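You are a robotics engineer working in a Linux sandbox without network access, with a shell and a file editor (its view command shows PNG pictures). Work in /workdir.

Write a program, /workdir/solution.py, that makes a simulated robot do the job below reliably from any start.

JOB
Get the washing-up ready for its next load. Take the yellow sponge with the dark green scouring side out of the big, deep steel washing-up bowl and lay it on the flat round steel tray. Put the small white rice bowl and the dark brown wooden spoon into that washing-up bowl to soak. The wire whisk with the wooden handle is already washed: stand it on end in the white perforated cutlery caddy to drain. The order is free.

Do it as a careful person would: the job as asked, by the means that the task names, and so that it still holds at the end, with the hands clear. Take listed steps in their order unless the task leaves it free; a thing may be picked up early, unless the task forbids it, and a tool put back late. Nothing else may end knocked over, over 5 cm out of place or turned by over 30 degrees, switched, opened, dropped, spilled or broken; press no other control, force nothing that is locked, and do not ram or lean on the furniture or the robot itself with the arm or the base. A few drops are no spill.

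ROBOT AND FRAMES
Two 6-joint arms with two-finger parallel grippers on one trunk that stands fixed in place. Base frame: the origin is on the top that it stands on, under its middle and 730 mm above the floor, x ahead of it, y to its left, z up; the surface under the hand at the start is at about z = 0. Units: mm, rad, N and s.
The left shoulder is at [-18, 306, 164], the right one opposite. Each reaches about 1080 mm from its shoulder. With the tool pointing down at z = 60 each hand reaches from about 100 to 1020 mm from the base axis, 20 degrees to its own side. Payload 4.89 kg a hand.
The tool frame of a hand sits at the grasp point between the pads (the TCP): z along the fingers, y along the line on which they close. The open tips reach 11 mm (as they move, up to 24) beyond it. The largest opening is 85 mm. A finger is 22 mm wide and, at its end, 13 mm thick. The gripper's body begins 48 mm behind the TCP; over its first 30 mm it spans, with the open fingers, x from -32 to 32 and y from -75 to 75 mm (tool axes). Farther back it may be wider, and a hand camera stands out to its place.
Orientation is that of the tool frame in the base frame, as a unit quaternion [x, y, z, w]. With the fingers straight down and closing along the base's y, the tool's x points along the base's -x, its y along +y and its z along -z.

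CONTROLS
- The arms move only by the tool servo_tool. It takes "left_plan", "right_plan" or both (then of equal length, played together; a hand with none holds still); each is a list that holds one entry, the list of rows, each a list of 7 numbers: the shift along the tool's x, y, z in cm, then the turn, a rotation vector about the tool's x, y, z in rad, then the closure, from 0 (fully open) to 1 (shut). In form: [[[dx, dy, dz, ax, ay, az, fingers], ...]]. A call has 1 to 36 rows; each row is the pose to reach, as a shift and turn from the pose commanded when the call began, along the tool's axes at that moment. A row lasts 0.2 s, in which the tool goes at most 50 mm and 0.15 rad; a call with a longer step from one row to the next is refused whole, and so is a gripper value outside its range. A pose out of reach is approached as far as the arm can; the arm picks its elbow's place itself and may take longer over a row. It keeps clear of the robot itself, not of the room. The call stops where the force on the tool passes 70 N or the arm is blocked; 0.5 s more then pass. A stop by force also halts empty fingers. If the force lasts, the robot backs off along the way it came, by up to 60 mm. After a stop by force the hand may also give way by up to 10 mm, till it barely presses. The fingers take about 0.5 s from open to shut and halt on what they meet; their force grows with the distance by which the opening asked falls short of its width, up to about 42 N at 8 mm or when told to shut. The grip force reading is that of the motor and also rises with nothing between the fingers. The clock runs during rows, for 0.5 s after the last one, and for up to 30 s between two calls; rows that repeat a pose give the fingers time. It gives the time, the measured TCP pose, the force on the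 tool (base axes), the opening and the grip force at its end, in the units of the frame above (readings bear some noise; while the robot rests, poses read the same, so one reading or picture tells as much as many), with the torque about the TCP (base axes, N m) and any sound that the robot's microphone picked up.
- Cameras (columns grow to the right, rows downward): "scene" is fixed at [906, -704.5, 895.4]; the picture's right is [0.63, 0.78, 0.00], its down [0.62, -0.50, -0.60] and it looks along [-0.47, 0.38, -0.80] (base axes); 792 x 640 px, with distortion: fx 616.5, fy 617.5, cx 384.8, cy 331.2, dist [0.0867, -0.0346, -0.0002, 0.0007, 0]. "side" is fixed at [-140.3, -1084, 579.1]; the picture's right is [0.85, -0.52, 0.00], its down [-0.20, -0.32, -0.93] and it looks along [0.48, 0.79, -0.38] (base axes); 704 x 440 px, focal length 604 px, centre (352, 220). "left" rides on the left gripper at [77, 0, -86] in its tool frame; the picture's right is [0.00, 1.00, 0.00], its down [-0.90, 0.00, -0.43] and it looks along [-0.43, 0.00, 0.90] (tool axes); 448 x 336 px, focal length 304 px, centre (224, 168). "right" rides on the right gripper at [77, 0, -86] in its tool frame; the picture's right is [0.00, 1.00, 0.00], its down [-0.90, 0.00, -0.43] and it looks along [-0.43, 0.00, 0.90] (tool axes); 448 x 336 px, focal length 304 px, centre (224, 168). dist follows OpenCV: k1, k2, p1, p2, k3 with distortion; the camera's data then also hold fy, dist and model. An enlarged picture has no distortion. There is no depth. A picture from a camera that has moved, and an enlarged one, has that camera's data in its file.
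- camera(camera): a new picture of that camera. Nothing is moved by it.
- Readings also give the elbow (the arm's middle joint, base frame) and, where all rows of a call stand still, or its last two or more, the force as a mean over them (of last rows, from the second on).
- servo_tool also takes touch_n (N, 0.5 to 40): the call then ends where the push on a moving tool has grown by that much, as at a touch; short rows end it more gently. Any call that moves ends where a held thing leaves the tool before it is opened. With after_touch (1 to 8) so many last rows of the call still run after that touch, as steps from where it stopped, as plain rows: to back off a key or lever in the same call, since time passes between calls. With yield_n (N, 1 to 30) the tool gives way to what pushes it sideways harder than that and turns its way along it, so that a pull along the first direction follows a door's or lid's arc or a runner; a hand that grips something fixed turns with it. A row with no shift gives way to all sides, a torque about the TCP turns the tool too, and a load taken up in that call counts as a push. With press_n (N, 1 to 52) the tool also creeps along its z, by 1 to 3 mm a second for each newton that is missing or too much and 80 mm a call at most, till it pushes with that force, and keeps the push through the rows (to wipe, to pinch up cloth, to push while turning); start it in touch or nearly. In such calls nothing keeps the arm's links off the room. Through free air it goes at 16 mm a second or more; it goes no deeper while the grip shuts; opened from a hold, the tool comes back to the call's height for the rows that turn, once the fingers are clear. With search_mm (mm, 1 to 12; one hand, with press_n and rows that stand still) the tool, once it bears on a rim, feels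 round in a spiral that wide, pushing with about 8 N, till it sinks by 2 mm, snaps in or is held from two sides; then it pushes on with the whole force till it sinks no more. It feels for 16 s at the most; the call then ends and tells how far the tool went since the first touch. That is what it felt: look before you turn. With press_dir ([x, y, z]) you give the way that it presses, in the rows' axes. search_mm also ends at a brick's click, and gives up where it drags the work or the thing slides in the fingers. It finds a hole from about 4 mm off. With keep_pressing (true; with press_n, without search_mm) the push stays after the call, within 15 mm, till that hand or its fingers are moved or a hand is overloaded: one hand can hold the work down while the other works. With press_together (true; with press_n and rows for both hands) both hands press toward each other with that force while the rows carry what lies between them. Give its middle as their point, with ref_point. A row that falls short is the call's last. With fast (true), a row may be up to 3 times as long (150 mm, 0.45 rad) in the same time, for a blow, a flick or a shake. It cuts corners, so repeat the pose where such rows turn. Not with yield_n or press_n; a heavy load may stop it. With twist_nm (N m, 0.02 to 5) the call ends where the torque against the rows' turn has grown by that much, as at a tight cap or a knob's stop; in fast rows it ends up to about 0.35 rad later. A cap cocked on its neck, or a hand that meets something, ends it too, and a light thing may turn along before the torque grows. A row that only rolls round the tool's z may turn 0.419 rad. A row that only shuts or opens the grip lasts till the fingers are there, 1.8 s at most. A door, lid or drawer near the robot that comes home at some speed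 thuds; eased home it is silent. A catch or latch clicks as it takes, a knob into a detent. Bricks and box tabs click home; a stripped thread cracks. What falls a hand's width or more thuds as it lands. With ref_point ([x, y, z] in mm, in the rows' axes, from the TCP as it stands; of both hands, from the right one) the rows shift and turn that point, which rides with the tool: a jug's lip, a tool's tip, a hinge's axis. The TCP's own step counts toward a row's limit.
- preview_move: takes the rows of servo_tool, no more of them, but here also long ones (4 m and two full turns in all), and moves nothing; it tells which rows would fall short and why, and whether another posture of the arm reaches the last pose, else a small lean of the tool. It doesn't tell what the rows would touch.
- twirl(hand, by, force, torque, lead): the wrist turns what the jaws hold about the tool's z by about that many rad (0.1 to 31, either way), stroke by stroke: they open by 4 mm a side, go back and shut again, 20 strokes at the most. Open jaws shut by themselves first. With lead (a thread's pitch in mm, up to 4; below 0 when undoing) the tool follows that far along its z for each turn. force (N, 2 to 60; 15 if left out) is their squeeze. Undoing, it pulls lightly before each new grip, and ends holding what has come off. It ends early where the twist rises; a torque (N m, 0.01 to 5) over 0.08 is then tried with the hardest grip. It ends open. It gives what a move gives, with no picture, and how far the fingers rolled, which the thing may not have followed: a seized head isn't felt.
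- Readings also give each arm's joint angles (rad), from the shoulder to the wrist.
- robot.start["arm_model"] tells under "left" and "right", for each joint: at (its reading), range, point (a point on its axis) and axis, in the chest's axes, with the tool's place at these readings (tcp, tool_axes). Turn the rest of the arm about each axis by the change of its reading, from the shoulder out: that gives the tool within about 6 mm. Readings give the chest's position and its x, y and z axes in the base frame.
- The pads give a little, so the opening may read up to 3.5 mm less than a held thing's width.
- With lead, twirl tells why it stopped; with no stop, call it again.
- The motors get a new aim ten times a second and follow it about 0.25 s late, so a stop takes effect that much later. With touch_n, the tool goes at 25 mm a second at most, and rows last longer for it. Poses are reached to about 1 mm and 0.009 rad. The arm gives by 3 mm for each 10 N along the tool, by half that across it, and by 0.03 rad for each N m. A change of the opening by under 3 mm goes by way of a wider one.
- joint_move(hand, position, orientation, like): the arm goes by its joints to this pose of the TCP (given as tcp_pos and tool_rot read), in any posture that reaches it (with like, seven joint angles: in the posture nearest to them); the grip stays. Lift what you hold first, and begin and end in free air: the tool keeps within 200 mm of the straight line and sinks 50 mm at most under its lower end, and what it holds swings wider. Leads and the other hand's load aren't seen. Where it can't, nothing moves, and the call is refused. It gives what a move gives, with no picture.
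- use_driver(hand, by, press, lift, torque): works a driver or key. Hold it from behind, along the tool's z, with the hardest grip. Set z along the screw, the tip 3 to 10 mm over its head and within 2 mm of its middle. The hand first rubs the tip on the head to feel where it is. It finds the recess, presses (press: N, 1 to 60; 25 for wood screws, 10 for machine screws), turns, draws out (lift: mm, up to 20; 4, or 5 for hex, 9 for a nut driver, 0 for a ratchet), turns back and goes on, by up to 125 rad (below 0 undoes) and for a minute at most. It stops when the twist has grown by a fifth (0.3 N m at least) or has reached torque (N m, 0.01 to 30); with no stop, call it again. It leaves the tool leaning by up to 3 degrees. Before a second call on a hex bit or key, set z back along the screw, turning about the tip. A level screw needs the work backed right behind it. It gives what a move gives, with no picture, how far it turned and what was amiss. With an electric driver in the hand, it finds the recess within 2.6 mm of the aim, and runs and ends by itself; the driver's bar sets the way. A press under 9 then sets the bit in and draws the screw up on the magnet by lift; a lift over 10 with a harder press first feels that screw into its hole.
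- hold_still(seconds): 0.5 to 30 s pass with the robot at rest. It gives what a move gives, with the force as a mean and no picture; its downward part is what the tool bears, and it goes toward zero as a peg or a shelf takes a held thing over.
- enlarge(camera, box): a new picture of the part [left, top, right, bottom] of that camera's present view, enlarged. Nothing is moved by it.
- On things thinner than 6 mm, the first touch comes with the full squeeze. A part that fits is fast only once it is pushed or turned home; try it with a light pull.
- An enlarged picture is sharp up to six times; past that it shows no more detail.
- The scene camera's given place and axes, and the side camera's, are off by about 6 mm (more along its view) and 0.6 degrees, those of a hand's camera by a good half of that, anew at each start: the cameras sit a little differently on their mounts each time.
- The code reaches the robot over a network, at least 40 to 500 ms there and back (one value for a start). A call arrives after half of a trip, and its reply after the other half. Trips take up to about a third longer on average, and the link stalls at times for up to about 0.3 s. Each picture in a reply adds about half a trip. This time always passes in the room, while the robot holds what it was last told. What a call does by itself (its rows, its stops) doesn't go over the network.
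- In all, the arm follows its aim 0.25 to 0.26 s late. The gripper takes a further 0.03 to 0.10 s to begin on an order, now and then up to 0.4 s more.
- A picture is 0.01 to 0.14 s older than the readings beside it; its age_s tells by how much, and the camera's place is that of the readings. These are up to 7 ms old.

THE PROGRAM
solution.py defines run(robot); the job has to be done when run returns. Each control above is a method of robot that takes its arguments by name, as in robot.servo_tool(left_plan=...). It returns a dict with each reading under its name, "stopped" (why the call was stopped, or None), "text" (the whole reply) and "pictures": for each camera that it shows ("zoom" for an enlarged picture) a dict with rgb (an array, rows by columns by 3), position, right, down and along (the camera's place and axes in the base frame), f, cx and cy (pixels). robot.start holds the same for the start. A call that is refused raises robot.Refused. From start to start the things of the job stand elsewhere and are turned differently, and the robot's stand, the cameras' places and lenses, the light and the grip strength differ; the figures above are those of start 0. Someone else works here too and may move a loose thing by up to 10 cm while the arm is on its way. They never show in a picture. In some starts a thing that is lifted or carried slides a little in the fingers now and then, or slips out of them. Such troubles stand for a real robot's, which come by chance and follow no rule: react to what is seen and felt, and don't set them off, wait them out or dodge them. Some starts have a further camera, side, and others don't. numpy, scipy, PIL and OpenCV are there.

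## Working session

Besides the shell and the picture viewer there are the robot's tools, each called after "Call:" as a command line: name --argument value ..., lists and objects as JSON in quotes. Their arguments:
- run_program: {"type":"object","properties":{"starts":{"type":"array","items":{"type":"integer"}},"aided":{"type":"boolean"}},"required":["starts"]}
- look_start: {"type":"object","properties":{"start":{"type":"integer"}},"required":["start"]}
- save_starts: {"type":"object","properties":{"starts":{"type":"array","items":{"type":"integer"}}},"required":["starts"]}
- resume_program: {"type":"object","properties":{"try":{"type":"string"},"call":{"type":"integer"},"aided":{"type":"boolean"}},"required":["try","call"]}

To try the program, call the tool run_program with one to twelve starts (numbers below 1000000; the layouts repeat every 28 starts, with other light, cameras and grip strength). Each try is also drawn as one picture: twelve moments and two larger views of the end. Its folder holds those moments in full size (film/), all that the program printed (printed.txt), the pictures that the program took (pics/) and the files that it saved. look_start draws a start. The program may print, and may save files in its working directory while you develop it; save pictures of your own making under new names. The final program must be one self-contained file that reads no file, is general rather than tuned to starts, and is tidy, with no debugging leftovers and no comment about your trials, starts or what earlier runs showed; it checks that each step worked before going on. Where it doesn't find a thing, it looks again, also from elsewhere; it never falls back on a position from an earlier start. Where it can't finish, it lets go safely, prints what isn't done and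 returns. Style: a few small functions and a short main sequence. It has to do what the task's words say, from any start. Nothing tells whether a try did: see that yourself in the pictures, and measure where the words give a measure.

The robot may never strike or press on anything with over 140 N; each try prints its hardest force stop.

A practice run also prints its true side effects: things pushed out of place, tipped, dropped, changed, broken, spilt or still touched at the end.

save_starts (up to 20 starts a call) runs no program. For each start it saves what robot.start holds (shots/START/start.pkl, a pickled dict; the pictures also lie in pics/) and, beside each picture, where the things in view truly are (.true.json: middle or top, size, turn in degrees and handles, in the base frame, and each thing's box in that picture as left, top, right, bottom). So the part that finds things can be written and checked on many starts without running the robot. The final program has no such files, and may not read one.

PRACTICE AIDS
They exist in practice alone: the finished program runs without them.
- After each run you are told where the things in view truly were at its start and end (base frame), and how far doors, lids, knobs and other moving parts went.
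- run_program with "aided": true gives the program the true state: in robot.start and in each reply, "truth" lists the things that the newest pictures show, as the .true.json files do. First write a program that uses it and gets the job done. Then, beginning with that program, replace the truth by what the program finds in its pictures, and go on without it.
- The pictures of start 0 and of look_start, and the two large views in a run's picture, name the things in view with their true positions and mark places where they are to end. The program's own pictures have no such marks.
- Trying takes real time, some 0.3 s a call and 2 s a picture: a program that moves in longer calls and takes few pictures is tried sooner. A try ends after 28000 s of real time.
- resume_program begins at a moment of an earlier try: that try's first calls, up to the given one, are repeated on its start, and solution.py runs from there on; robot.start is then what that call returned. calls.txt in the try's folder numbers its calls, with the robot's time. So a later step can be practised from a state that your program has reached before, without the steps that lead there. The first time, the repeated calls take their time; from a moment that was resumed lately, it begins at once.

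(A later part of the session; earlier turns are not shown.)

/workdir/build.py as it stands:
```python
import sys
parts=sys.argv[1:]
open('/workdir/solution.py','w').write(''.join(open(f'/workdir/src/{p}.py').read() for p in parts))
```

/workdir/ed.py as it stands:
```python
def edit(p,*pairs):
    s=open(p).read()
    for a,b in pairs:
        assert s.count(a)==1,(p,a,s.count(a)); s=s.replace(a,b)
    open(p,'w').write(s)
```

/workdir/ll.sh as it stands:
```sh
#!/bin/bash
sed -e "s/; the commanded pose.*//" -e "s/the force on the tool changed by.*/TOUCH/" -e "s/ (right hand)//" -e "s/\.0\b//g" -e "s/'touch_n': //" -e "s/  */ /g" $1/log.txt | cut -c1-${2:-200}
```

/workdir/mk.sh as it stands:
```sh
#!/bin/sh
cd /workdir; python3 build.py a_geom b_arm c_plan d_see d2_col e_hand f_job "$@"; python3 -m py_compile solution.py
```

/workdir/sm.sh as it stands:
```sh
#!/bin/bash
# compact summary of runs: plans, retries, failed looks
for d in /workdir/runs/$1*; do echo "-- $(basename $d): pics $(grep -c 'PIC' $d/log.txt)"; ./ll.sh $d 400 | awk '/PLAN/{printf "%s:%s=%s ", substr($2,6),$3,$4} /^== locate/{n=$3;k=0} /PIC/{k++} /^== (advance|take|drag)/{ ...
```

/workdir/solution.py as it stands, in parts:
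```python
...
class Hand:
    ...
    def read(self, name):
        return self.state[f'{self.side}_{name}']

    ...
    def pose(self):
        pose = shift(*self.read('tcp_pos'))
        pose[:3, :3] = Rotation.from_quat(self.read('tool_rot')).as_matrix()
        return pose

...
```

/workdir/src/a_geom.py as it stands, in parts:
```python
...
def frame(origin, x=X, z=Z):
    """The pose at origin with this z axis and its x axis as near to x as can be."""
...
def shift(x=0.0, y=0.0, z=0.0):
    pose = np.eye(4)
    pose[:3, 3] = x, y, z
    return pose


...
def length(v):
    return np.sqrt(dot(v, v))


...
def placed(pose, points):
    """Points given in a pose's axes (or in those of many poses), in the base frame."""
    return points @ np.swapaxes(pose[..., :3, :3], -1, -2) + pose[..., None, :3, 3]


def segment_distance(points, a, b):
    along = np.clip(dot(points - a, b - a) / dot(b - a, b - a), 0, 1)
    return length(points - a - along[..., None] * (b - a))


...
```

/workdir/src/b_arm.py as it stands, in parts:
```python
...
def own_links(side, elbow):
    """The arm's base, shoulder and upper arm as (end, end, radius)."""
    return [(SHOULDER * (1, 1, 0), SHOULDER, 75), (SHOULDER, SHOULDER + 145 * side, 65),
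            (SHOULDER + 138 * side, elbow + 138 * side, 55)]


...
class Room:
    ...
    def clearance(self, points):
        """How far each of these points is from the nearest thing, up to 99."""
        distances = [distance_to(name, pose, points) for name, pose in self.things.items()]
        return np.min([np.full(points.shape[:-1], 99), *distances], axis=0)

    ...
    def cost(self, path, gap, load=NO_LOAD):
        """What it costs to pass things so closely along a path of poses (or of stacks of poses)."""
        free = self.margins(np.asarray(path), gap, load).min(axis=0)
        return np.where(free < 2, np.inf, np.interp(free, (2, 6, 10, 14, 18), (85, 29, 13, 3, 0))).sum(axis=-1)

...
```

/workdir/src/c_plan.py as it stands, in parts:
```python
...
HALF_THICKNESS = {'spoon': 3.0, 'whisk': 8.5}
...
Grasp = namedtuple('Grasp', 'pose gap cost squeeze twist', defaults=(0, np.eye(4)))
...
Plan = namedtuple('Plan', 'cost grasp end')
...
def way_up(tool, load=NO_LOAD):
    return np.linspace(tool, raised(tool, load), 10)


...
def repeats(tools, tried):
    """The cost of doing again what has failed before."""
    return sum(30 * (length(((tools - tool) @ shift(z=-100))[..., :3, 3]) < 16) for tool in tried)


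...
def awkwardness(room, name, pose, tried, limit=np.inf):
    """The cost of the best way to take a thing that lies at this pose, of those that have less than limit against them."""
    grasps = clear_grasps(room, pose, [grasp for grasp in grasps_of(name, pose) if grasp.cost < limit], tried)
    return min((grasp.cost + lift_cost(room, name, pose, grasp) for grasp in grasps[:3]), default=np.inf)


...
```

```bash
cd /workdir; ./sm.sh 040; for d in runs/040*; do echo $d; ./ll.sh $d 150 | grep -E "PLAN.*spoon"; done; ./ll.sh runs/040_start88 170 | grep -B16 -A8 "RETRY in advance" | cut -c1-150; ./ll.sh runs/040_start73 170 | grep -A13 "PLAN plan_drag"| cut -c1-150
```

```text
-- 040_start129: pics 28
carry:sponge=14 drag:spoon=148 drag:spoon=136 carry:spoon=134 carry:bowl=50 carry:whisk=37 
-- 040_start60: pics 25
carry:sponge=13 drag:spoon=158 carry:spoon=136 carry:bowl=56 carry:whisk=40 
-- 040_start73: pics 31
carry:sponge=15 drag:spoon=147 drag:spoon=67 carry:spoon=71 carry:bowl=49 carry:whisk=37 
-- 040_start88: pics 28
carry:sponge=13 drag:spoon=157 carry:spoon=145 carry:bowl=53 !(stopped in row 8: TOUCH) carry:bowl=49 carry:whisk=40 
-- 040_start97: pics 28
carry:sponge=14 drag:spoon=47 carry:spoon=59 carry:bowl=41 carry:whisk=96 
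runs/040_start129
 PLAN plan_drag spoon 148 ([21, -3, 19], 30, 'skew', 0, 148, 'tilt', 36, [36, -191, 24]) 17.2s
 PLAN plan_drag spoon 136 ([22, 0, 18], 22, 'skew', 0, 136, 'tilt', 36, [59, -158, 25]) 20.2s
 PLAN plan_carry spoon 134 ([21, 0, 25], 28, 'skew', 0, 92, 'tilt', 36, [553, -359, 95]) 0.9s
runs/040_start60
 PLAN plan_drag spoon 158 ([18, 0, 203], 38, 'skew', 0, 139, 'tilt', 54, [239, -183, 21]) 17.5s
 PLAN plan_carry spoon 136 ([22, 0, 142], 28, 'skew', 0, 83, 'tilt', 24, [580, -414, 56]) 0.7s
runs/040_start73
 PLAN plan_drag spoon 147 ([21, -3, 19], 30, 'skew', 0, 147, 'tilt', 36, [37, -187, 24]) 17.9s
 PLAN plan_drag spoon 67 ([22, 0, 36], 22, 'skew', 0, 23, 'tilt', 36, [26, -161, 25]) 18.5s
 PLAN plan_carry spoon 71 ([22, 0, 68], 28, 'skew', 0, 28, 'tilt', 24, [582, -375, 78]) 1.8s
runs/040_start88
 PLAN plan_drag spoon 157 ([18, 0, 203], 38, 'skew', 0, 139, 'tilt', 54, [240, -180, 21]) 19.8s
 PLAN plan_carry spoon 145 ([22, 0, 142], 28, 'skew', 0, 93, 'tilt', 24, [578, -412, 56]) 0.6s
runs/040_start97
 PLAN plan_drag spoon 47 ([23, 0, 5], 22, 'skew', 0, 21, 'tilt', 18, [346, -288, 26]) 17.0s
 PLAN plan_carry spoon 59 ([22, 0, 108], 28, 'skew', 0, 16, 'tilt', 24, [578, -380, 62]) 1.4s
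 193.4 7 [593.7, -422.7, 338.6] F [0.1, 0.3, 0.8] gap 85.1 0.1 
 PIC 17 [ 594. -453. 450.] mount [-2 4 4]
 see basin 1.7 [594, -454, 0] yaw 0
== locate bowl
 200.8 23 [48.1, -240.3, 249] F [0.2, -0.9, 0] gap 85.1 0 
 PIC 18 [ 80. -244. 360.] mount [-2 4 4]
 see bowl 3.6 [78, -246, 0] yaw 0
 PLAN plan_carry bowl 53 ([16, 61, 59], 36, 'skew', 0, 0, 'tilt', 10, [579, -414, 62]) 1.8s
== take bowl
 213.3 33 [92.3, -182.3, 196.7] F [0.3, -0.4, -1] gap 36.3 0.1 
 217.6 17 {4} [95.6, -186.9, 113.4] F [0.4, -0.7, -0.5] gap 36.3 0 
== confirm bowl
 PIC 19 [ 25. -150. 198.] mount [-2 4 4]
 see bowl 2 [78, -248, 0] yaw 0
 220.9 10 {4} [94.6, -186.4, 86.7] F [-0.8, -0.2, 0.2] gap 36.3 0 stopped in row 8: TOUCH
!! RETRY in take stopped in row 8: TOUCH
!! RETRY in advance stopped in row 8: TOUCH
== recover
 223.2 7 [93.9, -185.1, 193.7] F [1.3, -0.3, 0.3] gap 36.3 0.1 
== advance bowl
== locate basin
 229.2 23 [587.9, -482.5, 338.4] F [-0.7, -0.3, 0.2] gap 84.9 0.1 
 PIC 20 [ 599. -450. 449.] mount [-2 4 4]
 see basin 1.8 [596, -454, 0] yaw 0
== locate bowl
 PLAN plan_drag spoon 147 ([21, -3, 19], 30, 'skew', 0, 147, 'tilt', 36, [37, -187, 24]) 17.9s
== drag spoon
 127.8 20 [32.1, -241.4, 191.9] F [-0.2, 0, 0.3] gap 30.1 0.1 
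 133 23 {4} [32, -242.8, 79.7] F [-0.6, -0.1, -0.5] gap 30.1 0 
== confirm spoon
 PIC 14 [ 44. -246. 195.] mount [-5 -3 9]
 see spoon 6.6 [111, -253, 3] yaw -5
 135.9 10 {4} [32.7, -242.7, 32.6] F [0, -0.2, 0.5] gap 30.1 0 
 138.2 12 {3} [32.8, -241.9, 25.5] F [-0.6, 0.2, 0.5] gap 30.1 0.1 stopped in row 9: TOUCH
 139.2 2 [33.2, -243, 26.5] F [-0.1, 0.3, 0.3] gap 30.1 0.2 
 142.1 12 {6} [36.5, -186.6, 26.1] F [0.5, -0.5, 0.2] gap 30.1 0.1 
== recover
 144.7 10 [37, -187, 191.7] F [-1.2, 0.3, 1] gap 30.1 0.2 
== advance spoon
--
 PLAN plan_drag spoon 67 ([22, 0, 36], 22, 'skew', 0, 23, 'tilt', 36, [26, -161, 25]) 18.5s
== drag spoon
 181.4 5 [59, -205, 193.1] F [0.1, -0.6, -1.1] gap 21.8 0.1 
 186.6 23 {4} [59.3, -206, 80.5] F [-0.3, -0.7, -0.8] gap 21.8 0.1 
== confirm spoon
 PIC 17 [ 71. -209. 196.] mount [-5 -3 7]
 see spoon 5.3 [115, -229, 3] yaw -23
 189.4 10 {4} [59.4, -205.9, 33.6] F [-0.3, 0.2, 0.3] gap 21.8 0.1 
 191.8 13 {3} [59.6, -205.4, 26] F [-0.9, -0.2, -0.3] gap 21.8 0 stopped in row 9: TOUCH
 192.8 2 [59.6, -205.4, 26] F [0.7, -0.5, 1] gap 21.8 0.1 
 194.2 3 [59.4, -205.4, 26.3] F [0.3, 0.4, 0.4] gap 10.3 34.9 
 194.9 1 {4} [59.1, -205.4, 28.4] F [0.2, 0.6, -0.2] gap 10.3 34.4 
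 197.9 12 {6} [25.3, -162.1, 27.6] F [0.5, 0.8, -1.1] gap 10.3 34.7 
== recover
```

```bash
cd /workdir; ./mk.sh; wc solution.py; awk 'length>120{print NR": "length}' solution.py | tr '\n' ' '; echo; python3 -m pyflakes solution.py 2>&1 | head; python3 - <<'E'
import ast,re
s=open('/workdir/solution.py').read(); t=ast.parse(s)
names=[n.name for n in ast.walk(t) if isinstance(n,(ast.FunctionDef,ast.ClassDef))]+[x.id for n in t.body if isinstance(n,ast.Assign) for y in n.targets for x in ast.walk(y) if isinstance(x,ast.Name)]+[a.asname or a.name for n in t.body if isinstance(n,(ast.Import,ast.ImportFrom)) for a in n.names]
print('unused',[n for n in names if len(re.findall(r'\b'+n+r'\b',s))<2])
print(sorted([(n.end_lineno-n.lineno+1,n.name) for n in ast.walk(t) if isinstance(n,ast.FunctionDef)])[-8:], sum(isinstance(n,ast.FunctionDef) for n in ast.walk(t)))
E
awk 'length>120{print NR": "$0}' solution.py
```

```text
 1104  7090 55466 solution.py
292: 125 346: 121 351: 123 364: 125 423: 123 430: 122 458: 123 483: 122 499: 121 664: 121 
python3.13: No module named pyflakes
unused []
[(15, 'find_vessel'), (15, 'fitted'), (16, '__init__'), (16, 'advance'), (18, 'grasps_of'), (19, 'resting_places'), (21, 'margins'), (21, 'run')] 119
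292:             margins += [segment_distance(points, a, b) - sizes - radius - respect for a, b, radius in own_links(side, elbow)]
346:         yield Grasp(shift(x=1 - HALF_THICKNESS[name] - tips) @ tool, gap, places[along] + pitches[pitch] + abs(skew) / 2,
351:     """The whisk is best taken by the neck above its handle, since it stands straighter on the handle than on its wires."""
364:         top, gap, squeeze, rolls = frame(np.zeros(3), X, -Y * np.sign(pose[2, 1])) @ shift(z=-6), 85, 55, [0, -8, 8, -16, 16]
423:     snags = np.any(room.clearance(placed(pose, balls[:, :3]) + np.arange(15, 150, 4)[:, None, None] * Z) < balls[:, 3] - 1)
430:     costs = [grasp.cost + room.cost(way_up(tool), grasp.gap) + repeats(tool, tried) for grasp, tool in zip(grasps, tools)]
458:     """The cost of the best way to take a thing that lies at this pose, of those that have less than limit against them."""
483:         yield min(awkwardness(room, name, goal, [], 20), crowding) + length(move) / 6 + abs(angle) / 4 + 3 * outside, goal
499:     return [Plan(rake.cost, rake, pose @ shift(y=-55 * side) @ rake.pose) for side in np.unique(np.sign(across[beside]))]
664:         tint, levels = np.maximum(-red, yellow / 2) * ((red < 0.1) & (yellow > 0.03) & (yellow < 1.1)), [0.1, 0.15, 0.22]
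```

```bash
cd /workdir; export OMP_NUM_THREADS=1 OPENBLAS_NUM_THREADS=1; python3 - <<'E'
from ed import edit
edit('src/b_arm.py' if 'own_links(side, elbow)]' in open('src/b_arm.py').read() else 'src/a_geom.py',
('''            margins += [segment_distance(points, a, b) - sizes - radius - respect for a, b, radius in own_links(side, elbow)]
''','''            margins += [segment_distance(points, a, b) - sizes - radius - respect
                        for a, b, radius in own_links(side, elbow)]
'''))
edit('src/c_plan.py',
('''        yield Grasp(shift(x=1 - HALF_THICKNESS[name] - tips) @ tool, gap, places[along] + pitches[pitch] + abs(skew) / 2,
''','''        cost = places[along] + pitches[pitch] + abs(skew) / 2
        yield Grasp(shift(x=1 - HALF_THICKNESS[name] - tips) @ tool, gap, cost,
'''),
('''"""The whisk is best taken by the neck above its handle, since it stands straighter on the handle than on its wires."""''',
 '''"""The ways to take a thing. The whisk is best taken by its neck, so that it can be stood on its handle."""'''),
('''        top, gap, squeeze, rolls = frame(np.zeros(3), X, -Y * np.sign(pose[2, 1])) @ shift(z=-6), 85, 55, [0, -8, 8, -16, 16]
''','''        top = frame(np.zeros(3), X, -Y * np.sign(pose[2, 1])) @ shift(z=-6)
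        gap, squeeze, rolls = 85, 55, [0, -8, 8, -16, 16]
'''),
('''    snags = np.any(room.clearance(placed(pose, balls[:, :3]) + np.arange(15, 150, 4)[:, None, None] * Z) < balls[:, 3] - 1)
''','''    rising = placed(pose, balls[:, :3]) + np.arange(15, 150, 4)[:, None, None] * Z
    snags = np.any(room.clearance(rising) < balls[:, 3] - 1)
'''),
('''    costs = [grasp.cost + room.cost(way_up(tool), grasp.gap) + repeats(tool, tried) for grasp, tool in zip(grasps, tools)]
''','''    costs = [grasp.cost + room.cost(way_up(tool), grasp.gap) + repeats(tool, tried)
             for grasp, tool in zip(grasps, tools)]
'''),
('''"""The cost of the best way to take a thing that lies at this pose, of those that have less than limit against them."""''',
 '''"""The cost of the best way to take a thing at this pose, of those that have less than limit against them."""'''),
('''        yield min(awkwardness(room, name, goal, [], 20), crowding) + length(move) / 6 + abs(angle) / 4 + 3 * outside, goal
''','''        effort = length(move) / 6 + abs(angle) / 4 + 3 * outside
        yield effort + min(awkwardness(room, name, goal, [], 20), crowding), goal
'''),
('''    return [Plan(rake.cost, rake, pose @ shift(y=-55 * side) @ rake.pose) for side in np.unique(np.sign(across[beside]))]
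''','''    sides = np.unique(np.sign(across[beside]))
    return [Plan(rake.cost, rake, pose @ shift(y=-55 * side) @ rake.pose) for side in sides]
'''))
edit('src/d2_col.py',
('''        tint, levels = np.maximum(-red, yellow / 2) * ((red < 0.1) & (yellow > 0.03) & (yellow < 1.1)), [0.1, 0.15, 0.22]
''','''        tint = np.maximum(-red, yellow / 2) * ((red < 0.1) & (yellow > 0.03) & (yellow < 1.1))
        levels = [0.1, 0.15, 0.22]
'''))
E
./mk.sh; awk 'length>120{print NR": "length}' solution.py; python3 plantest.py 3 4 | cut -c1-200; grep -n -i -E "log\(|open\(|trial|start [0-9]|debug" solution.py; cp -r src old/src10; cp solution.py old/solution_v10.py
```

```text
3 spo c16 g0 t0 f24|f26 r18 1s ; spo c68 g18 t24 f28|f17 r13 3s ; bow c50 g0 t10 f27|f12 r32 5s ; [150 DRAG 15 sk0 z64 [-13. -53.] a0] whi c117 g5 t38 f19|f3 r23 11s(33, 'measuring jug')
4 spo c13 g0 t0 f40|f22 r22 1s ; [inf DRAG 149 sk0 z203 [47. 29.] a0] spo c59 g8 t12 f20|f19 r14 29s ; bow c50 g0 t10 f41|f12 r19 4s ; whi c39 g3 t45 f15|f8 r22 0s
550:        self.light = np.log(self.rgb.mean(axis=2) + 0.2)
599:    image = np.log(cv2.GaussianBlur(view.rgb.mean(axis=2), (0, 0), 0.8) + 0.1)
666:    light = np.log(cv2.GaussianBlur(view.rgb, (0, 0), 0.6) + 0.1)
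```

Call:
run_program --starts '[1000,1001,1002,1003,1004,1005,1006,1007,1008,1009,1010,1011]'

```text
start 1000: the program ran to its end; ended at 349 s after 109 calls; force stops 0; side effects: none; picture: runs/041_start1000/film.png
truly, at the start (base frame, mm): scouring sponge middle [645.0, -421.0, 41.0]; round steel tray top [585.0, -100.0, 3.0], turned -90.0 degrees; rice bowl middle [80.0, -211.0, 31.0], turned -145.0 degrees; steel washing bowl top [595.0, -427.0, 3.0], turned -90.0 degrees; wooden eating spoon middle [225.0, -89.0, 4.0], turned -91.0 degrees; wire egg whisk middle [291.0, -44.0, 9.0], turned -79.0 degrees; cutlery caddy top [216.0, -382.0, 2.0], turned 53.0 degrees; steel washing bowl middle [595.0, -407.0, 69.0], turned -90.0 degrees; plastic cup middle [400.0, -650.0, 56.0], turned -90.0 degrees; round steel tray middle [585.0, -100.0, 20.0], turned -90.0 degrees; chopping board middle [515.0, -893.0, 160.0], turned 0.0 degrees; chopping board middle [525.0, -893.0, 160.0], turned 0.0 degrees; measuring jug middle [500.0, 220.0, 73.0], turned 60.0 degrees
truly, at the end (base frame, mm): scouring sponge middle [599.0, -103.0, 24.0]; round steel tray top [585.0, -100.0, 3.0], turned -90.0 degrees; rice bowl middle [601.0, -421.0, 35.0], turned -113.0 degrees; steel washing bowl top [595.0, -426.0, 3.0], turned -90.0 degrees; wooden eating spoon middle [582.0, -379.0, 8.0], turned -150.0 degrees; wire egg whisk middle [210.0, -387.0, 92.0], turned 90.0 degrees; cutlery caddy top [216.0, -382.0, 2.0], turned 53.0 degrees; spray bottle trigger middle [198.0, 542.0, 225.0], turned to -0.0 degrees (shut 0.0, open 20.0); cutlery caddy middle [219.0, -378.0, 54.0], turned 52.0 degrees; spray bottle middle [230.0, 560.0, 135.0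], turned 30.0 degrees
truly, parts that move: spray bottle trigger turns from 0 (shut) to 20 (open) degrees: -0 at the start, -0 to -0 on the way, -0 at the end
spoon: the spoon has moved
All done.

start 1001: the program ran to its end; ended at 334 s after 116 calls; force stops 0; side effects: none; picture: runs/041_start1001/film.png
truly, at the start (base frame, mm): scouring sponge middle [645.0, -421.0, 41.0]; round steel tray top [557.0, -66.0, 3.0], turned -91.0 degrees; rice bowl middle [173.0, -192.0, 31.0], turned -132.0 degrees; steel washing bowl top [595.0, -427.0, 3.0], turned -90.0 degrees; wooden eating spoon middle [333.0, -225.0, 4.0], turned -94.0 degrees; wire egg whisk middle [184.0, -52.0, 9.0], turned 178.0 degrees; cutlery caddy top [291.0, -496.0, 2.0], turned 141.0 degrees; round steel tray middle [557.0, -66.0, 20.0], turned -91.0 degrees; cutlery caddy middle [287.0, -493.0, 54.0], turned 140.0 degrees; plastic cup middle [400.0, -650.0, 56.0], turned -90.0 degrees; measuring jug middle [500.0, 220.0, 73.0], turned 60.0 degrees; lid middle [595.0, 355.0, 282.0], turned 90.0 degrees
truly, at the end (base frame, mm): scouring sponge middle [566.0, -60.0, 24.0]; round steel tray top [557.0, -66.0, 3.0], turned -91.0 degrees; rice bowl middle [602.0, -416.0, 35.0], turned -51.0 degrees; steel washing bowl top [595.0, -427.0, 3.0], turned -90.0 degrees; wooden eating spoon middle [575.0, -385.0, 8.0], turned -135.0 degrees; wire egg whisk middle [282.0, -499.0, 92.0], turned -176.0 degrees; cutlery caddy top [291.0, -496.0, 2.0], turned 141.0 degrees; cutlery caddy middle [287.0, -493.0, 54.0], turned 140.0 degrees; plastic cup middle [400.0, -650.0, 56.0], turned -90.0 degrees; lid middle [595.0, 355.0, 282.0], turned 90.0 degrees; spray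 bottle middle [230.0, 560.0, 135.0], turned 30.0 degrees; steel washing bowl middle [595.0, -407.0, 69.0], turned -90.0 degrees
All done.

start 1002: the program ran to its end; ended at 319 s after 109 calls; force stops 0; side effects: none; picture: runs/041_start1002/film.png
truly, at the start (base frame, mm): scouring sponge middle [645.0, -421.0, 41.0]; round steel tray top [585.0, -100.0, 3.0], turned -90.0 degrees; rice bowl middle [-5.0, -169.0, 31.0], turned 127.0 degrees; steel washing bowl top [595.0, -427.0, 3.0], turned -90.0 degrees; wooden eating spoon middle [229.0, -296.0, 4.0], turned -85.0 degrees; wire egg whisk middle [375.0, -120.0, 9.0], turned -71.0 degrees; cutlery caddy top [359.0, -324.0, 2.0], turned 122.0 degrees; steel washing bowl middle [595.0, -407.0, 69.0], turned -90.0 degrees; plastic cup middle [400.0, -650.0, 56.0], turned -90.0 degrees; cutlery caddy middle [356.0, -320.0, 54.0], turned 121.0 degrees; lid middle [595.0, 355.0, 282.0], turned 90.0 degrees; measuring jug middle [500.0, 220.0, 73.0], turned 60.0 degrees; round steel tray middle [585.0, -100.0, 20.0], turned -90.0 degrees; chopping board middle [515.0, -893.0, 160.0], turned 0.0 degrees
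truly, at the end (base frame, mm): scouring sponge middle [596.0, -107.0, 24.0]; round steel tray top [585.0, -100.0, 3.0], turned -90.0 degrees; rice bowl middle [607.0, -422.0, 35.0], turned 142.0 degrees; steel washing bowl top [595.0, -427.0, 3.0], turned -90.0 degrees; wooden eating spoon middle [574.0, -394.0, 8.0], turned -123.0 degrees; wire egg whisk middle [364.0, -337.0, 92.0], turned 18.0 degrees; cutlery caddy top [359.0, -324.0, 2.0], turned 122.0 degrees; spray bottle trigger middle [198.0, 542.0, 225.0], turned to -0.0 degrees (shut 0.0, open 20.0); cutlery caddy middle [356.0, -320.0, 54.0], turned 121.0 degrees; lid middle [595.0, 355.0, 282.0], turned 90.0 degrees; steel washing bowl middle [595.0, -407.0, 69.0], turned -90.0 degrees; spray bottle middle [230.0, 560.0, 135.0], turned 30.0 degrees; plastic cup middle [400.0, -650.0, 56.0], turned -90.0 degrees
truly, parts that move: spray bottle trigger turns from 0 (shut) to 20 (open) degrees: -0 at the start, -0 to -0 on the way, -0 at the end
bowl: the bowl has moved
All done.

start 1003: the program ran to its end; ended at 385 s after 129 calls; force stops 0; side effects: none; picture: runs/041_start1003/film.png
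truly, at the start (base frame, mm): scouring sponge middle [645.0, -521.0, 41.0]; round steel tray top [585.0, -200.0, 3.0], turned -90.0 degrees; rice bowl middle [102.0, -134.0, 31.0], turned 99.0 degrees; steel washing bowl top [595.0, -527.0, 3.0], turned -90.0 degrees; wooden eating spoon middle [319.0, -176.0, 4.0], turned -89.0 degrees; wire egg whisk middle [386.0, -211.0, 9.0], turned 77.0 degrees; cutlery caddy top [267.0, -485.0, 2.0], turned -99.0 degrees; steel washing bowl middle [595.0, -507.0, 69.0], turned -90.0 degrees; measuring jug middle [500.0, 120.0, 73.0], turned 60.0 degrees; plastic cup middle [400.0, -750.0, 56.0], turned -90.0 degrees; olive oil bottle middle [595.0, 255.0, 144.0], turned 90.0 degrees; round steel tray middle [585.0, -200.0, 20.0], turned -90.0 degrees; cutlery caddy middle [266.0, -490.0, 54.0], turned -100.0 degrees; mug middle [780.0, 82.0, 48.0], turned -90.0 degrees; chopping board middle [515.0, -993.0, 160.0], turned 0.0 degrees; chopping board middle [525.0, -993.0, 160.0], turned 0.0 degrees
truly, at the end (base frame, mm): scouring sponge middle [602.0, -203.0, 24.0]; round steel tray top [585.0, -200.0, 3.0], turned -90.0 degrees; rice bowl middle [604.0, -517.0, 35.0], turned 161.0 degrees; steel washing bowl top [595.0, -524.0, 3.0], turned -90.0 degrees; wooden eating spoon middle [584.0, -476.0, 8.0], turned -150.0 degrees; wire egg whisk middle [267.0, -489.0, 92.0], turned -117.0 degrees; cutlery caddy top [267.0, -485.0, 2.0], turned -99.0 degrees; cutlery caddy middle [266.0, -490.0, 54.0], turned -100.0 degrees; steel washing bowl middle [595.0, -504.0, 69.0], turned -90.0 degrees; plastic cup middle [400.0, -750.0, 56.0], turned -90.0 degrees
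bowl: stopped in row 10 (right hand): the held thing left the tool; the commanded pose is now the measured one
All done.

start 1004: the program ran to its end; ended at 419 s after 155 calls; force stops 0; side effects: none; picture: runs/041_start1004/film.png
truly, at the start (base frame, mm): scouring sponge middle [645.0, -521.0, 41.0]; round steel tray top [585.0, -200.0, 3.0], turned -90.0 degrees; rice bowl middle [71.0, -169.0, 31.0], turned 19.0 degrees; steel washing bowl top [595.0, -527.0, 3.0], turned -90.0 degrees; wooden eating spoon middle [300.0, -230.0, 4.0], turned -90.0 degrees; wire egg whisk middle [357.0, -170.0, 9.0], turned 78.0 degrees; lid middle [595.0, 255.0, 282.0], turned 90.0 degrees; measuring jug middle [500.0, 120.0, 73.0], turned 60.0 degrees; olive oil bottle middle [595.0, 255.0, 144.0], turned 90.0 degrees; steel washing bowl middle [595.0, -507.0, 69.0], turned -90.0 degrees; round steel tray middle [585.0, -200.0, 20.0], turned -90.0 degrees; cutlery caddy middle [312.0, -433.0, 54.0], turned 46.0 degrees; mug middle [780.0, 82.0, 48.0], turned -90.0 degrees; plastic cup middle [400.0, -750.0, 56.0], turned -90.0 degrees
truly, at the end (base frame, mm): scouring sponge middle [596.0, -211.0, 24.0]; round steel tray top [585.0, -200.0, 3.0], turned -90.0 degrees; rice bowl middle [611.0, -515.0, 35.0], turned 75.0 degrees; steel washing bowl top [595.0, -524.0, 3.0], turned -90.0 degrees; wooden eating spoon middle [588.0, -480.0, 8.0], turned -151.0 degrees; wire egg whisk middle [304.0, -446.0, 92.0], turned 137.0 degrees; cutlery caddy top [310.0, -437.0, 2.0], turned 47.0 degrees; spray bottle trigger middle [198.0, 442.0, 225.0], turned to -0.0 degrees (shut 0.0, open 20.0); cutlery caddy middle [313.0, -434.0, 54.0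], turned 46.0 degrees; steel washing bowl middle [595.0, -504.0, 69.0], turned -90.0 degrees; spray bottle middle [230.0, 460.0, 135.0], turned 30.0 degrees; plastic cup middle [400.0, -750.0, 56.0], turned -90.0 degrees; lid middle [595.0, 255.0, 282.0], turned 90.0 degrees
truly, parts that move: spray bottle trigger turns from 0 (shut) to 20 (open) degrees: -0 at the start, -0 to -0 on the way, -0 at the end
bowl: stopped in row 7 (right hand): the held thing left the tool; the commanded pose is now the measured one
bowl: the bowl has moved
whisk: stopped in row 8 (right hand): the held thing left the tool; the commanded pose is now the measured one
whisk: stopped in row 10 (right hand): the held thing left the tool; the commanded pose is now the measured one
All done.

start 1005: the program ran to its end; ended at 332 s after 109 calls; force stops 0; side effects: none; picture: runs/041_start1005/film.png
truly, at the start (base frame, mm): scouring sponge middle [645.0, -421.0, 41.0]; round steel tray top [588.0, -51.0, 3.0], turned -89.0 degrees; rice bowl middle [33.0, -213.0, 31.0], turned -47.0 degrees; steel washing bowl top [595.0, -427.0, 3.0], turned -90.0 degrees; wooden eating spoon middle [305.0, -179.0, 4.0], turned -94.0 degrees; wire egg whisk middle [243.0, -140.0, 9.0], turned 90.0 degrees; cutlery caddy top [217.0, -400.0, 2.0], turned -23.0 degrees; round steel tray middle [588.0, -51.0, 20.0], turned -89.0 degrees; measuring jug middle [500.0, 220.0, 73.0], turned 60.0 degrees; cutlery caddy middle [222.0, -402.0, 54.0], turned -24.0 degrees
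truly, at the end (base frame, mm): scouring sponge middle [598.0, -52.0, 24.0]; round steel tray top [588.0, -51.0, 3.0], turned -89.0 degrees; rice bowl middle [596.0, -425.0, 35.0], turned -31.0 degrees; steel washing bowl top [595.0, -427.0, 3.0], turned -90.0 degrees; wooden eating spoon middle [600.0, -382.0, 8.0], turned 180.0 degrees; wire egg whisk middle [211.0, -412.0, 92.0], turned 21.0 degrees; cutlery caddy top [217.0, -400.0, 2.0], turned -23.0 degrees; cutlery caddy middle [222.0, -402.0, 54.0], turned -24.0 degrees; plastic cup middle [400.0, -650.0, 56.0], turned -90.0 degrees
whisk: the whisk has moved
All done.

start 1006: the program ran to its end; ended at 293 s after 101 calls; force stops 0; side effects: none; picture: runs/041_start1006/film.png
truly, at the start (base frame, mm): scouring sponge middle [645.0, -421.0, 41.0]; round steel tray top [607.0, -61.0, 3.0], turned 93.0 degrees; rice bowl middle [172.0, -222.0, 31.0], turned 118.0 degrees; steel washing bowl top [595.0, -427.0, 3.0], turned -90.0 degrees; wooden eating spoon middle [300.0, -130.0, 4.0], turned -90.0 degrees; wire egg whisk middle [373.0, -131.0, 9.0], turned 86.0 degrees; cutlery caddy top [236.0, -392.0, 2.0], turned 127.0 degrees; round steel tray middle [607.0, -61.0, 20.0], turned 93.0 degrees; measuring jug middle [500.0, 220.0, 73.0], turned 60.0 degrees; steel washing bowl middle [595.0, -407.0, 69.0], turned -90.0 degrees; lid middle [595.0, 355.0, 282.0], turned 90.0 degrees; plastic cup middle [400.0, -650.0, 56.0], turned -90.0 degrees
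truly, at the end (base frame, mm): scouring sponge middle [621.0, -63.0, 24.0]; round steel tray top [602.0, -61.0, 3.0], turned 93.0 degrees; rice bowl middle [589.0, -418.0, 35.0], turned 175.0 degrees; steel washing bowl top [595.0, -427.0, 3.0], turned -90.0 degrees; wooden eating spoon middle [599.0, -378.0, 8.0], turned 179.0 degrees; wire egg whisk middle [228.0, -400.0, 92.0], turned 9.0 degrees; cutlery caddy top [236.0, -392.0, 2.0], turned 127.0 degrees; cutlery caddy middle [233.0, -388.0, 54.0], turned 126.0 degrees; lid middle [595.0, 355.0, 282.0], turned 90.0 degrees; spray bottle middle [230.0, 560.0, 135.0], turned 30.0 degrees; plastic cup middle [400.0, -650.0, 56.0], turned -90.0 degrees; steel washing bowl middle [595.0, -407.0, 69.0], turned -90.0 degrees
All done.

start 1007: the program ran to its end; ended at 456 s after 139 calls; force stops 0; side effects: none; picture: runs/041_start1007/film.png
truly, at the start (base frame, mm): scouring sponge middle [645.0, -471.0, 41.0]; round steel tray top [585.0, -150.0, 3.0], turned -90.0 degrees; rice bowl middle [66.0, -169.0, 31.0], turned 118.0 degrees; steel washing bowl top [595.0, -477.0, 3.0], turned -90.0 degrees; wooden eating spoon middle [247.0, -180.0, 4.0], turned -93.0 degrees; wire egg whisk middle [326.0, -262.0, 9.0], turned -80.0 degrees; cutlery caddy top [233.0, -388.0, 2.0], turned 104.0 degrees; measuring jug middle [500.0, 170.0, 73.0], turned 60.0 degrees; round steel tray middle [585.0, -150.0, 20.0], turned -90.0 degrees; cutlery caddy middle [232.0, -383.0, 54.0], turned 103.0 degrees; olive oil bottle middle [595.0, 305.0, 144.0], turned 90.0 degrees; mug middle [780.0, 132.0, 48.0], turned -90.0 degrees; steel washing bowl middle [595.0, -457.0, 69.0], turned -90.0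 degrees; plastic cup middle [400.0, -700.0, 56.0], turned -90.0 degrees
truly, at the end (base frame, mm): scouring sponge middle [593.0, -143.0, 24.0]; round steel tray top [585.0, -150.0, 3.0], turned -90.0 degrees; rice bowl middle [597.0, -471.0, 35.0], turned -175.0 degrees; steel washing bowl top [595.0, -477.0, 3.0], turned -90.0 degrees; wooden eating spoon middle [592.0, -425.0, 8.0], turned -165.0 degrees; wire egg whisk middle [224.0, -390.0, 92.0], turned -124.0 degrees; cutlery caddy top [233.0, -388.0, 2.0], turned 104.0 degrees; cutlery caddy middle [232.0, -383.0, 54.0], turned 103.0 degrees
spoon: the spoon has moved
All done.

start 1008: the program ran to its end; ended at 307 s after 101 calls; force stops 0; side effects: none; picture: runs/041_start1008/film.png
truly, at the start (base frame, mm): scouring sponge middle [645.0, -521.0, 41.0]; round steel tray top [585.0, -200.0, 3.0], turned -90.0 degrees; rice bowl middle [65.0, -146.0, 31.0], turned -167.0 degrees; steel washing bowl top [595.0, -527.0, 3.0], turned -90.0 degrees; wooden eating spoon middle [255.0, -431.0, 4.0], turned 45.0 degrees; wire egg whisk middle [388.0, -246.0, 9.0], turned -90.0 degrees; cutlery caddy top [302.0, -214.0, 2.0], turned 68.0 degrees; lid middle [595.0, 255.0, 282.0], turned 90.0 degrees; steel washing bowl middle [595.0, -507.0, 69.0], turned -90.0 degrees; measuring jug middle [500.0, 120.0, 73.0], turned 60.0 degrees; plastic cup middle [400.0, -750.0, 56.0], turned -90.0 degrees
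truly, at the end (base frame, mm): scouring sponge middle [592.0, -213.0, 24.0]; round steel tray top [585.0, -200.0, 3.0], turned -90.0 degrees; rice bowl middle [609.0, -520.0, 35.0], turned 3.0 degrees; steel washing bowl top [595.0, -527.0, 3.0], turned -90.0 degrees; wooden eating spoon middle [571.0, -495.0, 8.0], turned 60.0 degrees; wire egg whisk middle [298.0, -209.0, 92.0], turned 141.0 degrees; cutlery caddy top [302.0, -214.0, 2.0], turned 68.0 degrees; spray bottle trigger middle [198.0, 442.0, 225.0], turned to -0.0 degrees (shut 0.0, open 20.0); cutlery caddy middle [304.0, -209.0, 54.0], turned 67.0 degrees; spray bottle middle [230.0, 460.0, 135.0], turned 30.0 degrees; round steel tray middle [585.0, -200.0, 20.0], turned -90.0 degrees; lid middle [595.0, 255.0, 282.0], turned 90.0 degrees
truly, parts that move: spray bottle trigger turns from 0 (shut) to 20 (open) degrees: -0 at the start, -0 to -0 on the way, -0 at the end
All done.

start 1009: the program ran to its end; ended at 349 s after 128 calls; force stops 0; side effects: none; picture: runs/041_start1009/film.png
truly, at the start (base frame, mm): scouring sponge middle [645.0, -421.0, 41.0]; round steel tray top [585.0, -100.0, 3.0], turned -90.0 degrees; rice bowl middle [130.0, -232.0, 31.0], turned -177.0 degrees; steel washing bowl top [595.0, -427.0, 3.0], turned -90.0 degrees; wooden eating spoon middle [253.0, -43.0, 4.0], turned -132.0 degrees; wire egg whisk middle [380.0, -129.0, 9.0], turned 90.0 degrees; cutlery caddy top [326.0, -461.0, 2.0], turned 69.0 degrees; round steel tray middle [585.0, -100.0, 20.0], turned -90.0 degrees; plastic cup middle [400.0, -650.0, 56.0], turned -90.0 degrees; measuring jug middle [500.0, 220.0, 73.0], turned 60.0 degrees; chopping board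 middle [515.0, -893.0, 160.0], turned 0.0 degrees; chopping board middle [525.0, -893.0, 160.0], turned 0.0 degrees; cutlery caddy middle [328.0, -456.0, 54.0], turned 68.0 degrees
truly, at the end (base frame, mm): scouring sponge middle [602.0, -103.0, 24.0]; round steel tray top [585.0, -100.0, 3.0], turned -90.0 degrees; rice bowl middle [597.0, -419.0, 35.0], turned -123.0 degrees; steel washing bowl top [595.0, -427.0, 3.0], turned -90.0 degrees; wooden eating spoon middle [596.0, -375.0, 8.0], turned -180.0 degrees; wire egg whisk middle [321.0, -464.0, 92.0], turned -43.0 degrees; cutlery caddy top [326.0, -461.0, 2.0], turned 69.0 degrees; cutlery caddy middle [328.0, -457.0, 54.0], turned 68.0 degrees; plastic cup middle [400.0, -650.0, 56.0], turned -90.0 degrees; steel washing bowl middle [595.0, -407.0, 69.0], turned -90.0 degrees; spray bottle middle [230.0, 560.0, 135.0], turned 30.0 degrees
spoon: stopped in row 7 (right hand): the held thing left the tool; the commanded pose is now the measured one
whisk: the whisk has moved
All done.

start 1010: the program ran to its end; ended at 382 s after 130 calls; force stops 0; side effects: none; picture: runs/041_start1010/film.png
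truly, at the start (base frame, mm): scouring sponge middle [645.0, -421.0, 41.0]; round steel tray top [585.0, -100.0, 3.0], turned -90.0 degrees; rice bowl middle [100.0, -242.0, 31.0], turned -72.0 degrees; steel washing bowl top [595.0, -427.0, 3.0], turned -90.0 degrees; wooden eating spoon middle [300.0, -130.0, 4.0], turned -90.0 degrees; wire egg whisk middle [366.0, -67.0, 9.0], turned 95.0 degrees; cutlery caddy top [365.0, -339.0, 2.0], turned 77.0 degrees; plastic cup middle [400.0, -650.0, 56.0], turned -90.0 degrees; measuring jug middle [500.0, 220.0, 73.0], turned 60.0 degrees; lid middle [595.0, 355.0, 282.0], turned 90.0 degrees; round steel tray middle [585.0, -100.0, 20.0], turned -90.0 degrees; cutlery caddy middle [366.0, -334.0, 54.0], turned 76.0 degrees; steel washing bowl middle [595.0, -407.0, 69.0], turned -90.0 degrees; chopping board middle [515.0, -893.0, 160.0], turned 0.0 degrees; chopping board middle [525.0, -893.0, 160.0], turned 0.0 degrees
truly, at the end (base frame, mm): scouring sponge middle [596.0, -106.0, 24.0]; round steel tray top [585.0, -100.0, 3.0], turned -90.0 degrees; rice bowl middle [608.0, -417.0, 35.0], turned -6.0 degrees; steel washing bowl top [595.0, -427.0, 3.0], turned -90.0 degrees; wooden eating spoon middle [585.0, -379.0, 8.0], turned -150.0 degrees; wire egg whisk middle [361.0, -342.0, 92.0], turned -57.0 degrees; cutlery caddy top [365.0, -339.0, 2.0], turned 77.0 degrees; spray bottle trigger middle [198.0, 542.0, 225.0], turned to -0.0 degrees (shut 0.0, open 20.0); cutlery caddy middle [366.0, -334.0, 54.0], turned 76.0 degrees; steel washing bowl middle [595.0, -407.0, 69.0], turned -90.0 degrees; lid middle [595.0, 355.0, 282.0], turned 90.0 degrees; spray bottle middle [230.0, 560.0, 135.0], turned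 30.0 degrees; plastic cup middle [400.0, -650.0, 56.0], turned -90.0 degrees
truly, parts that move: spray bottle trigger turns from 0 (shut) to 20 (open) degrees: -0 at the start, -0 to -0 on the way, -0 at the end
bowl: stopped in row 9 (right hand): the held thing left the tool; the commanded pose is now the measured one
bowl: stopped in row 1 (right hand): the held thing left the tool; the commanded pose is now the measured one
All done.

start 1011: the program ran to its end; ended at 374 s after 129 calls; force stops 0; side effects: none; picture: runs/041_start1011/film.png
truly, at the start (base frame, mm): scouring sponge middle [595.0, -471.0, 41.0]; round steel tray top [672.0, -106.0, 3.0], turned 87.0 degrees; rice bowl middle [52.0, -181.0, 31.0], turned -123.0 degrees; steel washing bowl top [545.0, -477.0, 3.0], turned -90.0 degrees; wooden eating spoon middle [242.0, -255.0, 4.0], turned 121.0 degrees; wire egg whisk middle [420.0, -79.0, 9.0], turned 76.0 degrees; cutlery caddy top [304.0, -473.0, 2.0], turned 135.0 degrees; lid middle [545.0, 305.0, 282.0], turned 90.0 degrees; cutlery caddy middle [301.0, -469.0, 54.0], turned 134.0 degrees; steel washing bowl middle [545.0, -457.0, 69.0], turned -90.0 degrees; measuring jug middle [450.0, 170.0, 73.0], turned 60.0 degrees
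truly, at the end (base frame, mm): scouring sponge middle [689.0, -114.0, 24.0]; round steel tray top [672.0, -106.0, 3.0], turned 87.0 degrees; rice bowl middle [560.0, -458.0, 35.0], turned 138.0 degrees; steel washing bowl top [545.0, -477.0, 3.0], turned -90.0 degrees; wooden eating spoon middle [520.0, -466.0, 8.0], turned 90.0 degrees; wire egg whisk middle [295.0, -473.0, 92.0], turned 163.0 degrees; cutlery caddy top [304.0, -473.0, 2.0], turned 135.0 degrees; spray bottle trigger middle [148.0, 492.0, 225.0], turned to -0.0 degrees (shut 0.0, open 20.0); cutlery caddy middle [301.0, -470.0, 54.0], turned 134.0 degrees; steel washing bowl middle [545.0, -457.0, 69.0], turned -90.0 degrees; plastic cup middle [350.0, -700.0, 56.0], turned -90.0 degrees; lid middle [545.0, 305.0, 282.0], turned 90.0 degrees; spray bottle middle [180.0, 510.0, 135.0], turned 30.0 degrees
truly, parts that move: spray bottle trigger turns from 0 (shut) to 20 (open) degrees: -0 at the start, -0 to -0 on the way, -0 at the end
bowl: stopped in row 10 (right hand): the held thing left the tool; the commanded pose is now the measured one
All done.
```

View /workdir/runs/041_start1010/film.png

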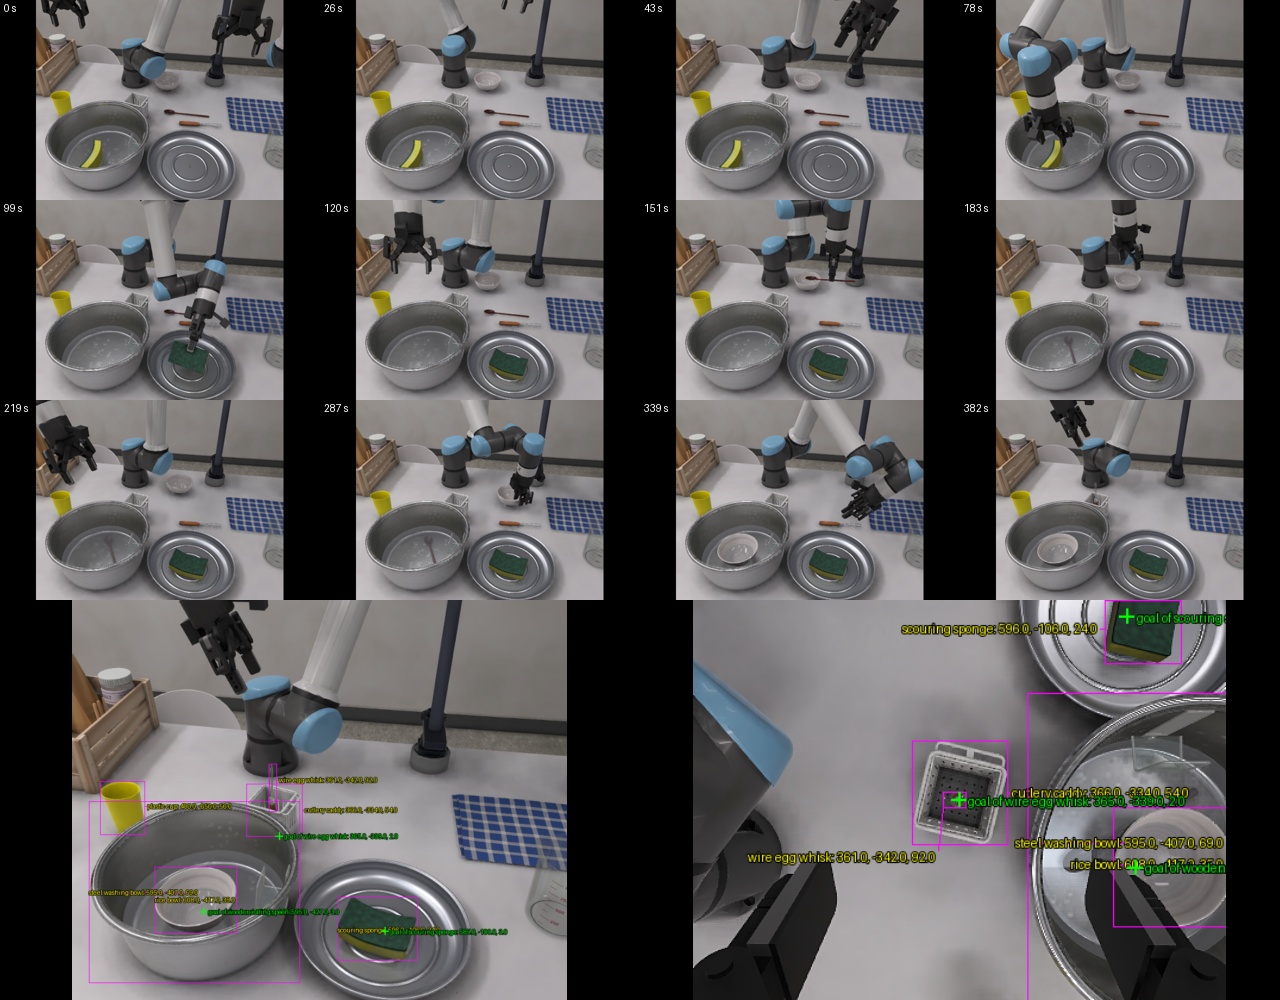

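```bash
cd /workdir; ls runs/041_start1010 runs/041_start1010/film; sed -n '55,100p' runs/041_start1010/calls.txt | tr '\n' ';' | cut -c1-1500
```

```text
runs/041_start1010:
calls.txt
film
film.png
pics
printed.txt
solution.py

runs/041_start1010/film:
00_0s.png
01_26s.png
02_43s.png
03_78s.png
04_99s.png
05_120s.png
06_151s.png
07_183s.png
08_219s.png
09_287s.png
10_339s.png
11_382s.png
55 168.7 s servo_tool;56 171.1 s servo_tool;57 173.4 s servo_tool;58 173.6 s camera;59 176.8 s servo_tool;60 177.1 s camera;61 182.9 s servo_tool;62 187.3 s servo_tool;63 187.6 s camera;64 194.8 s servo_tool;65 198.9 s servo_tool;66 199.2 s camera;67 202.3 s servo_tool;68 204.7 s servo_tool;69 206.3 s servo_tool;70 208.8 s servo_tool;71 210.2 s servo_tool;72 212.0 s servo_tool;73 213.4 s servo_tool;74 218.9 s servo_tool;75 219.2 s camera;76 228.6 s servo_tool;77 228.9 s camera;78 239.6 s servo_tool;79 243.8 s servo_tool;80 244.1 s camera;81 247.2 s servo_tool;82 249.6 s servo_tool;83 251.4 s servo_tool;84 254.2 s servo_tool;85 255.2 s servo_tool;86 256.6 s servo_tool;87 258.2 s servo_tool;88 259.6 s servo_tool;89 264.4 s servo_tool;90 264.7 s camera;91 271.4 s servo_tool;92 271.7 s camera;93 279.6 s servo_tool;94 283.8 s servo_tool;95 284.1 s camera;96 287.2 s servo_tool;97 289.6 s servo_tool;98 291.2 s servo_tool;99 294.0 s servo_tool;100 298.0 s servo_tool;
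```

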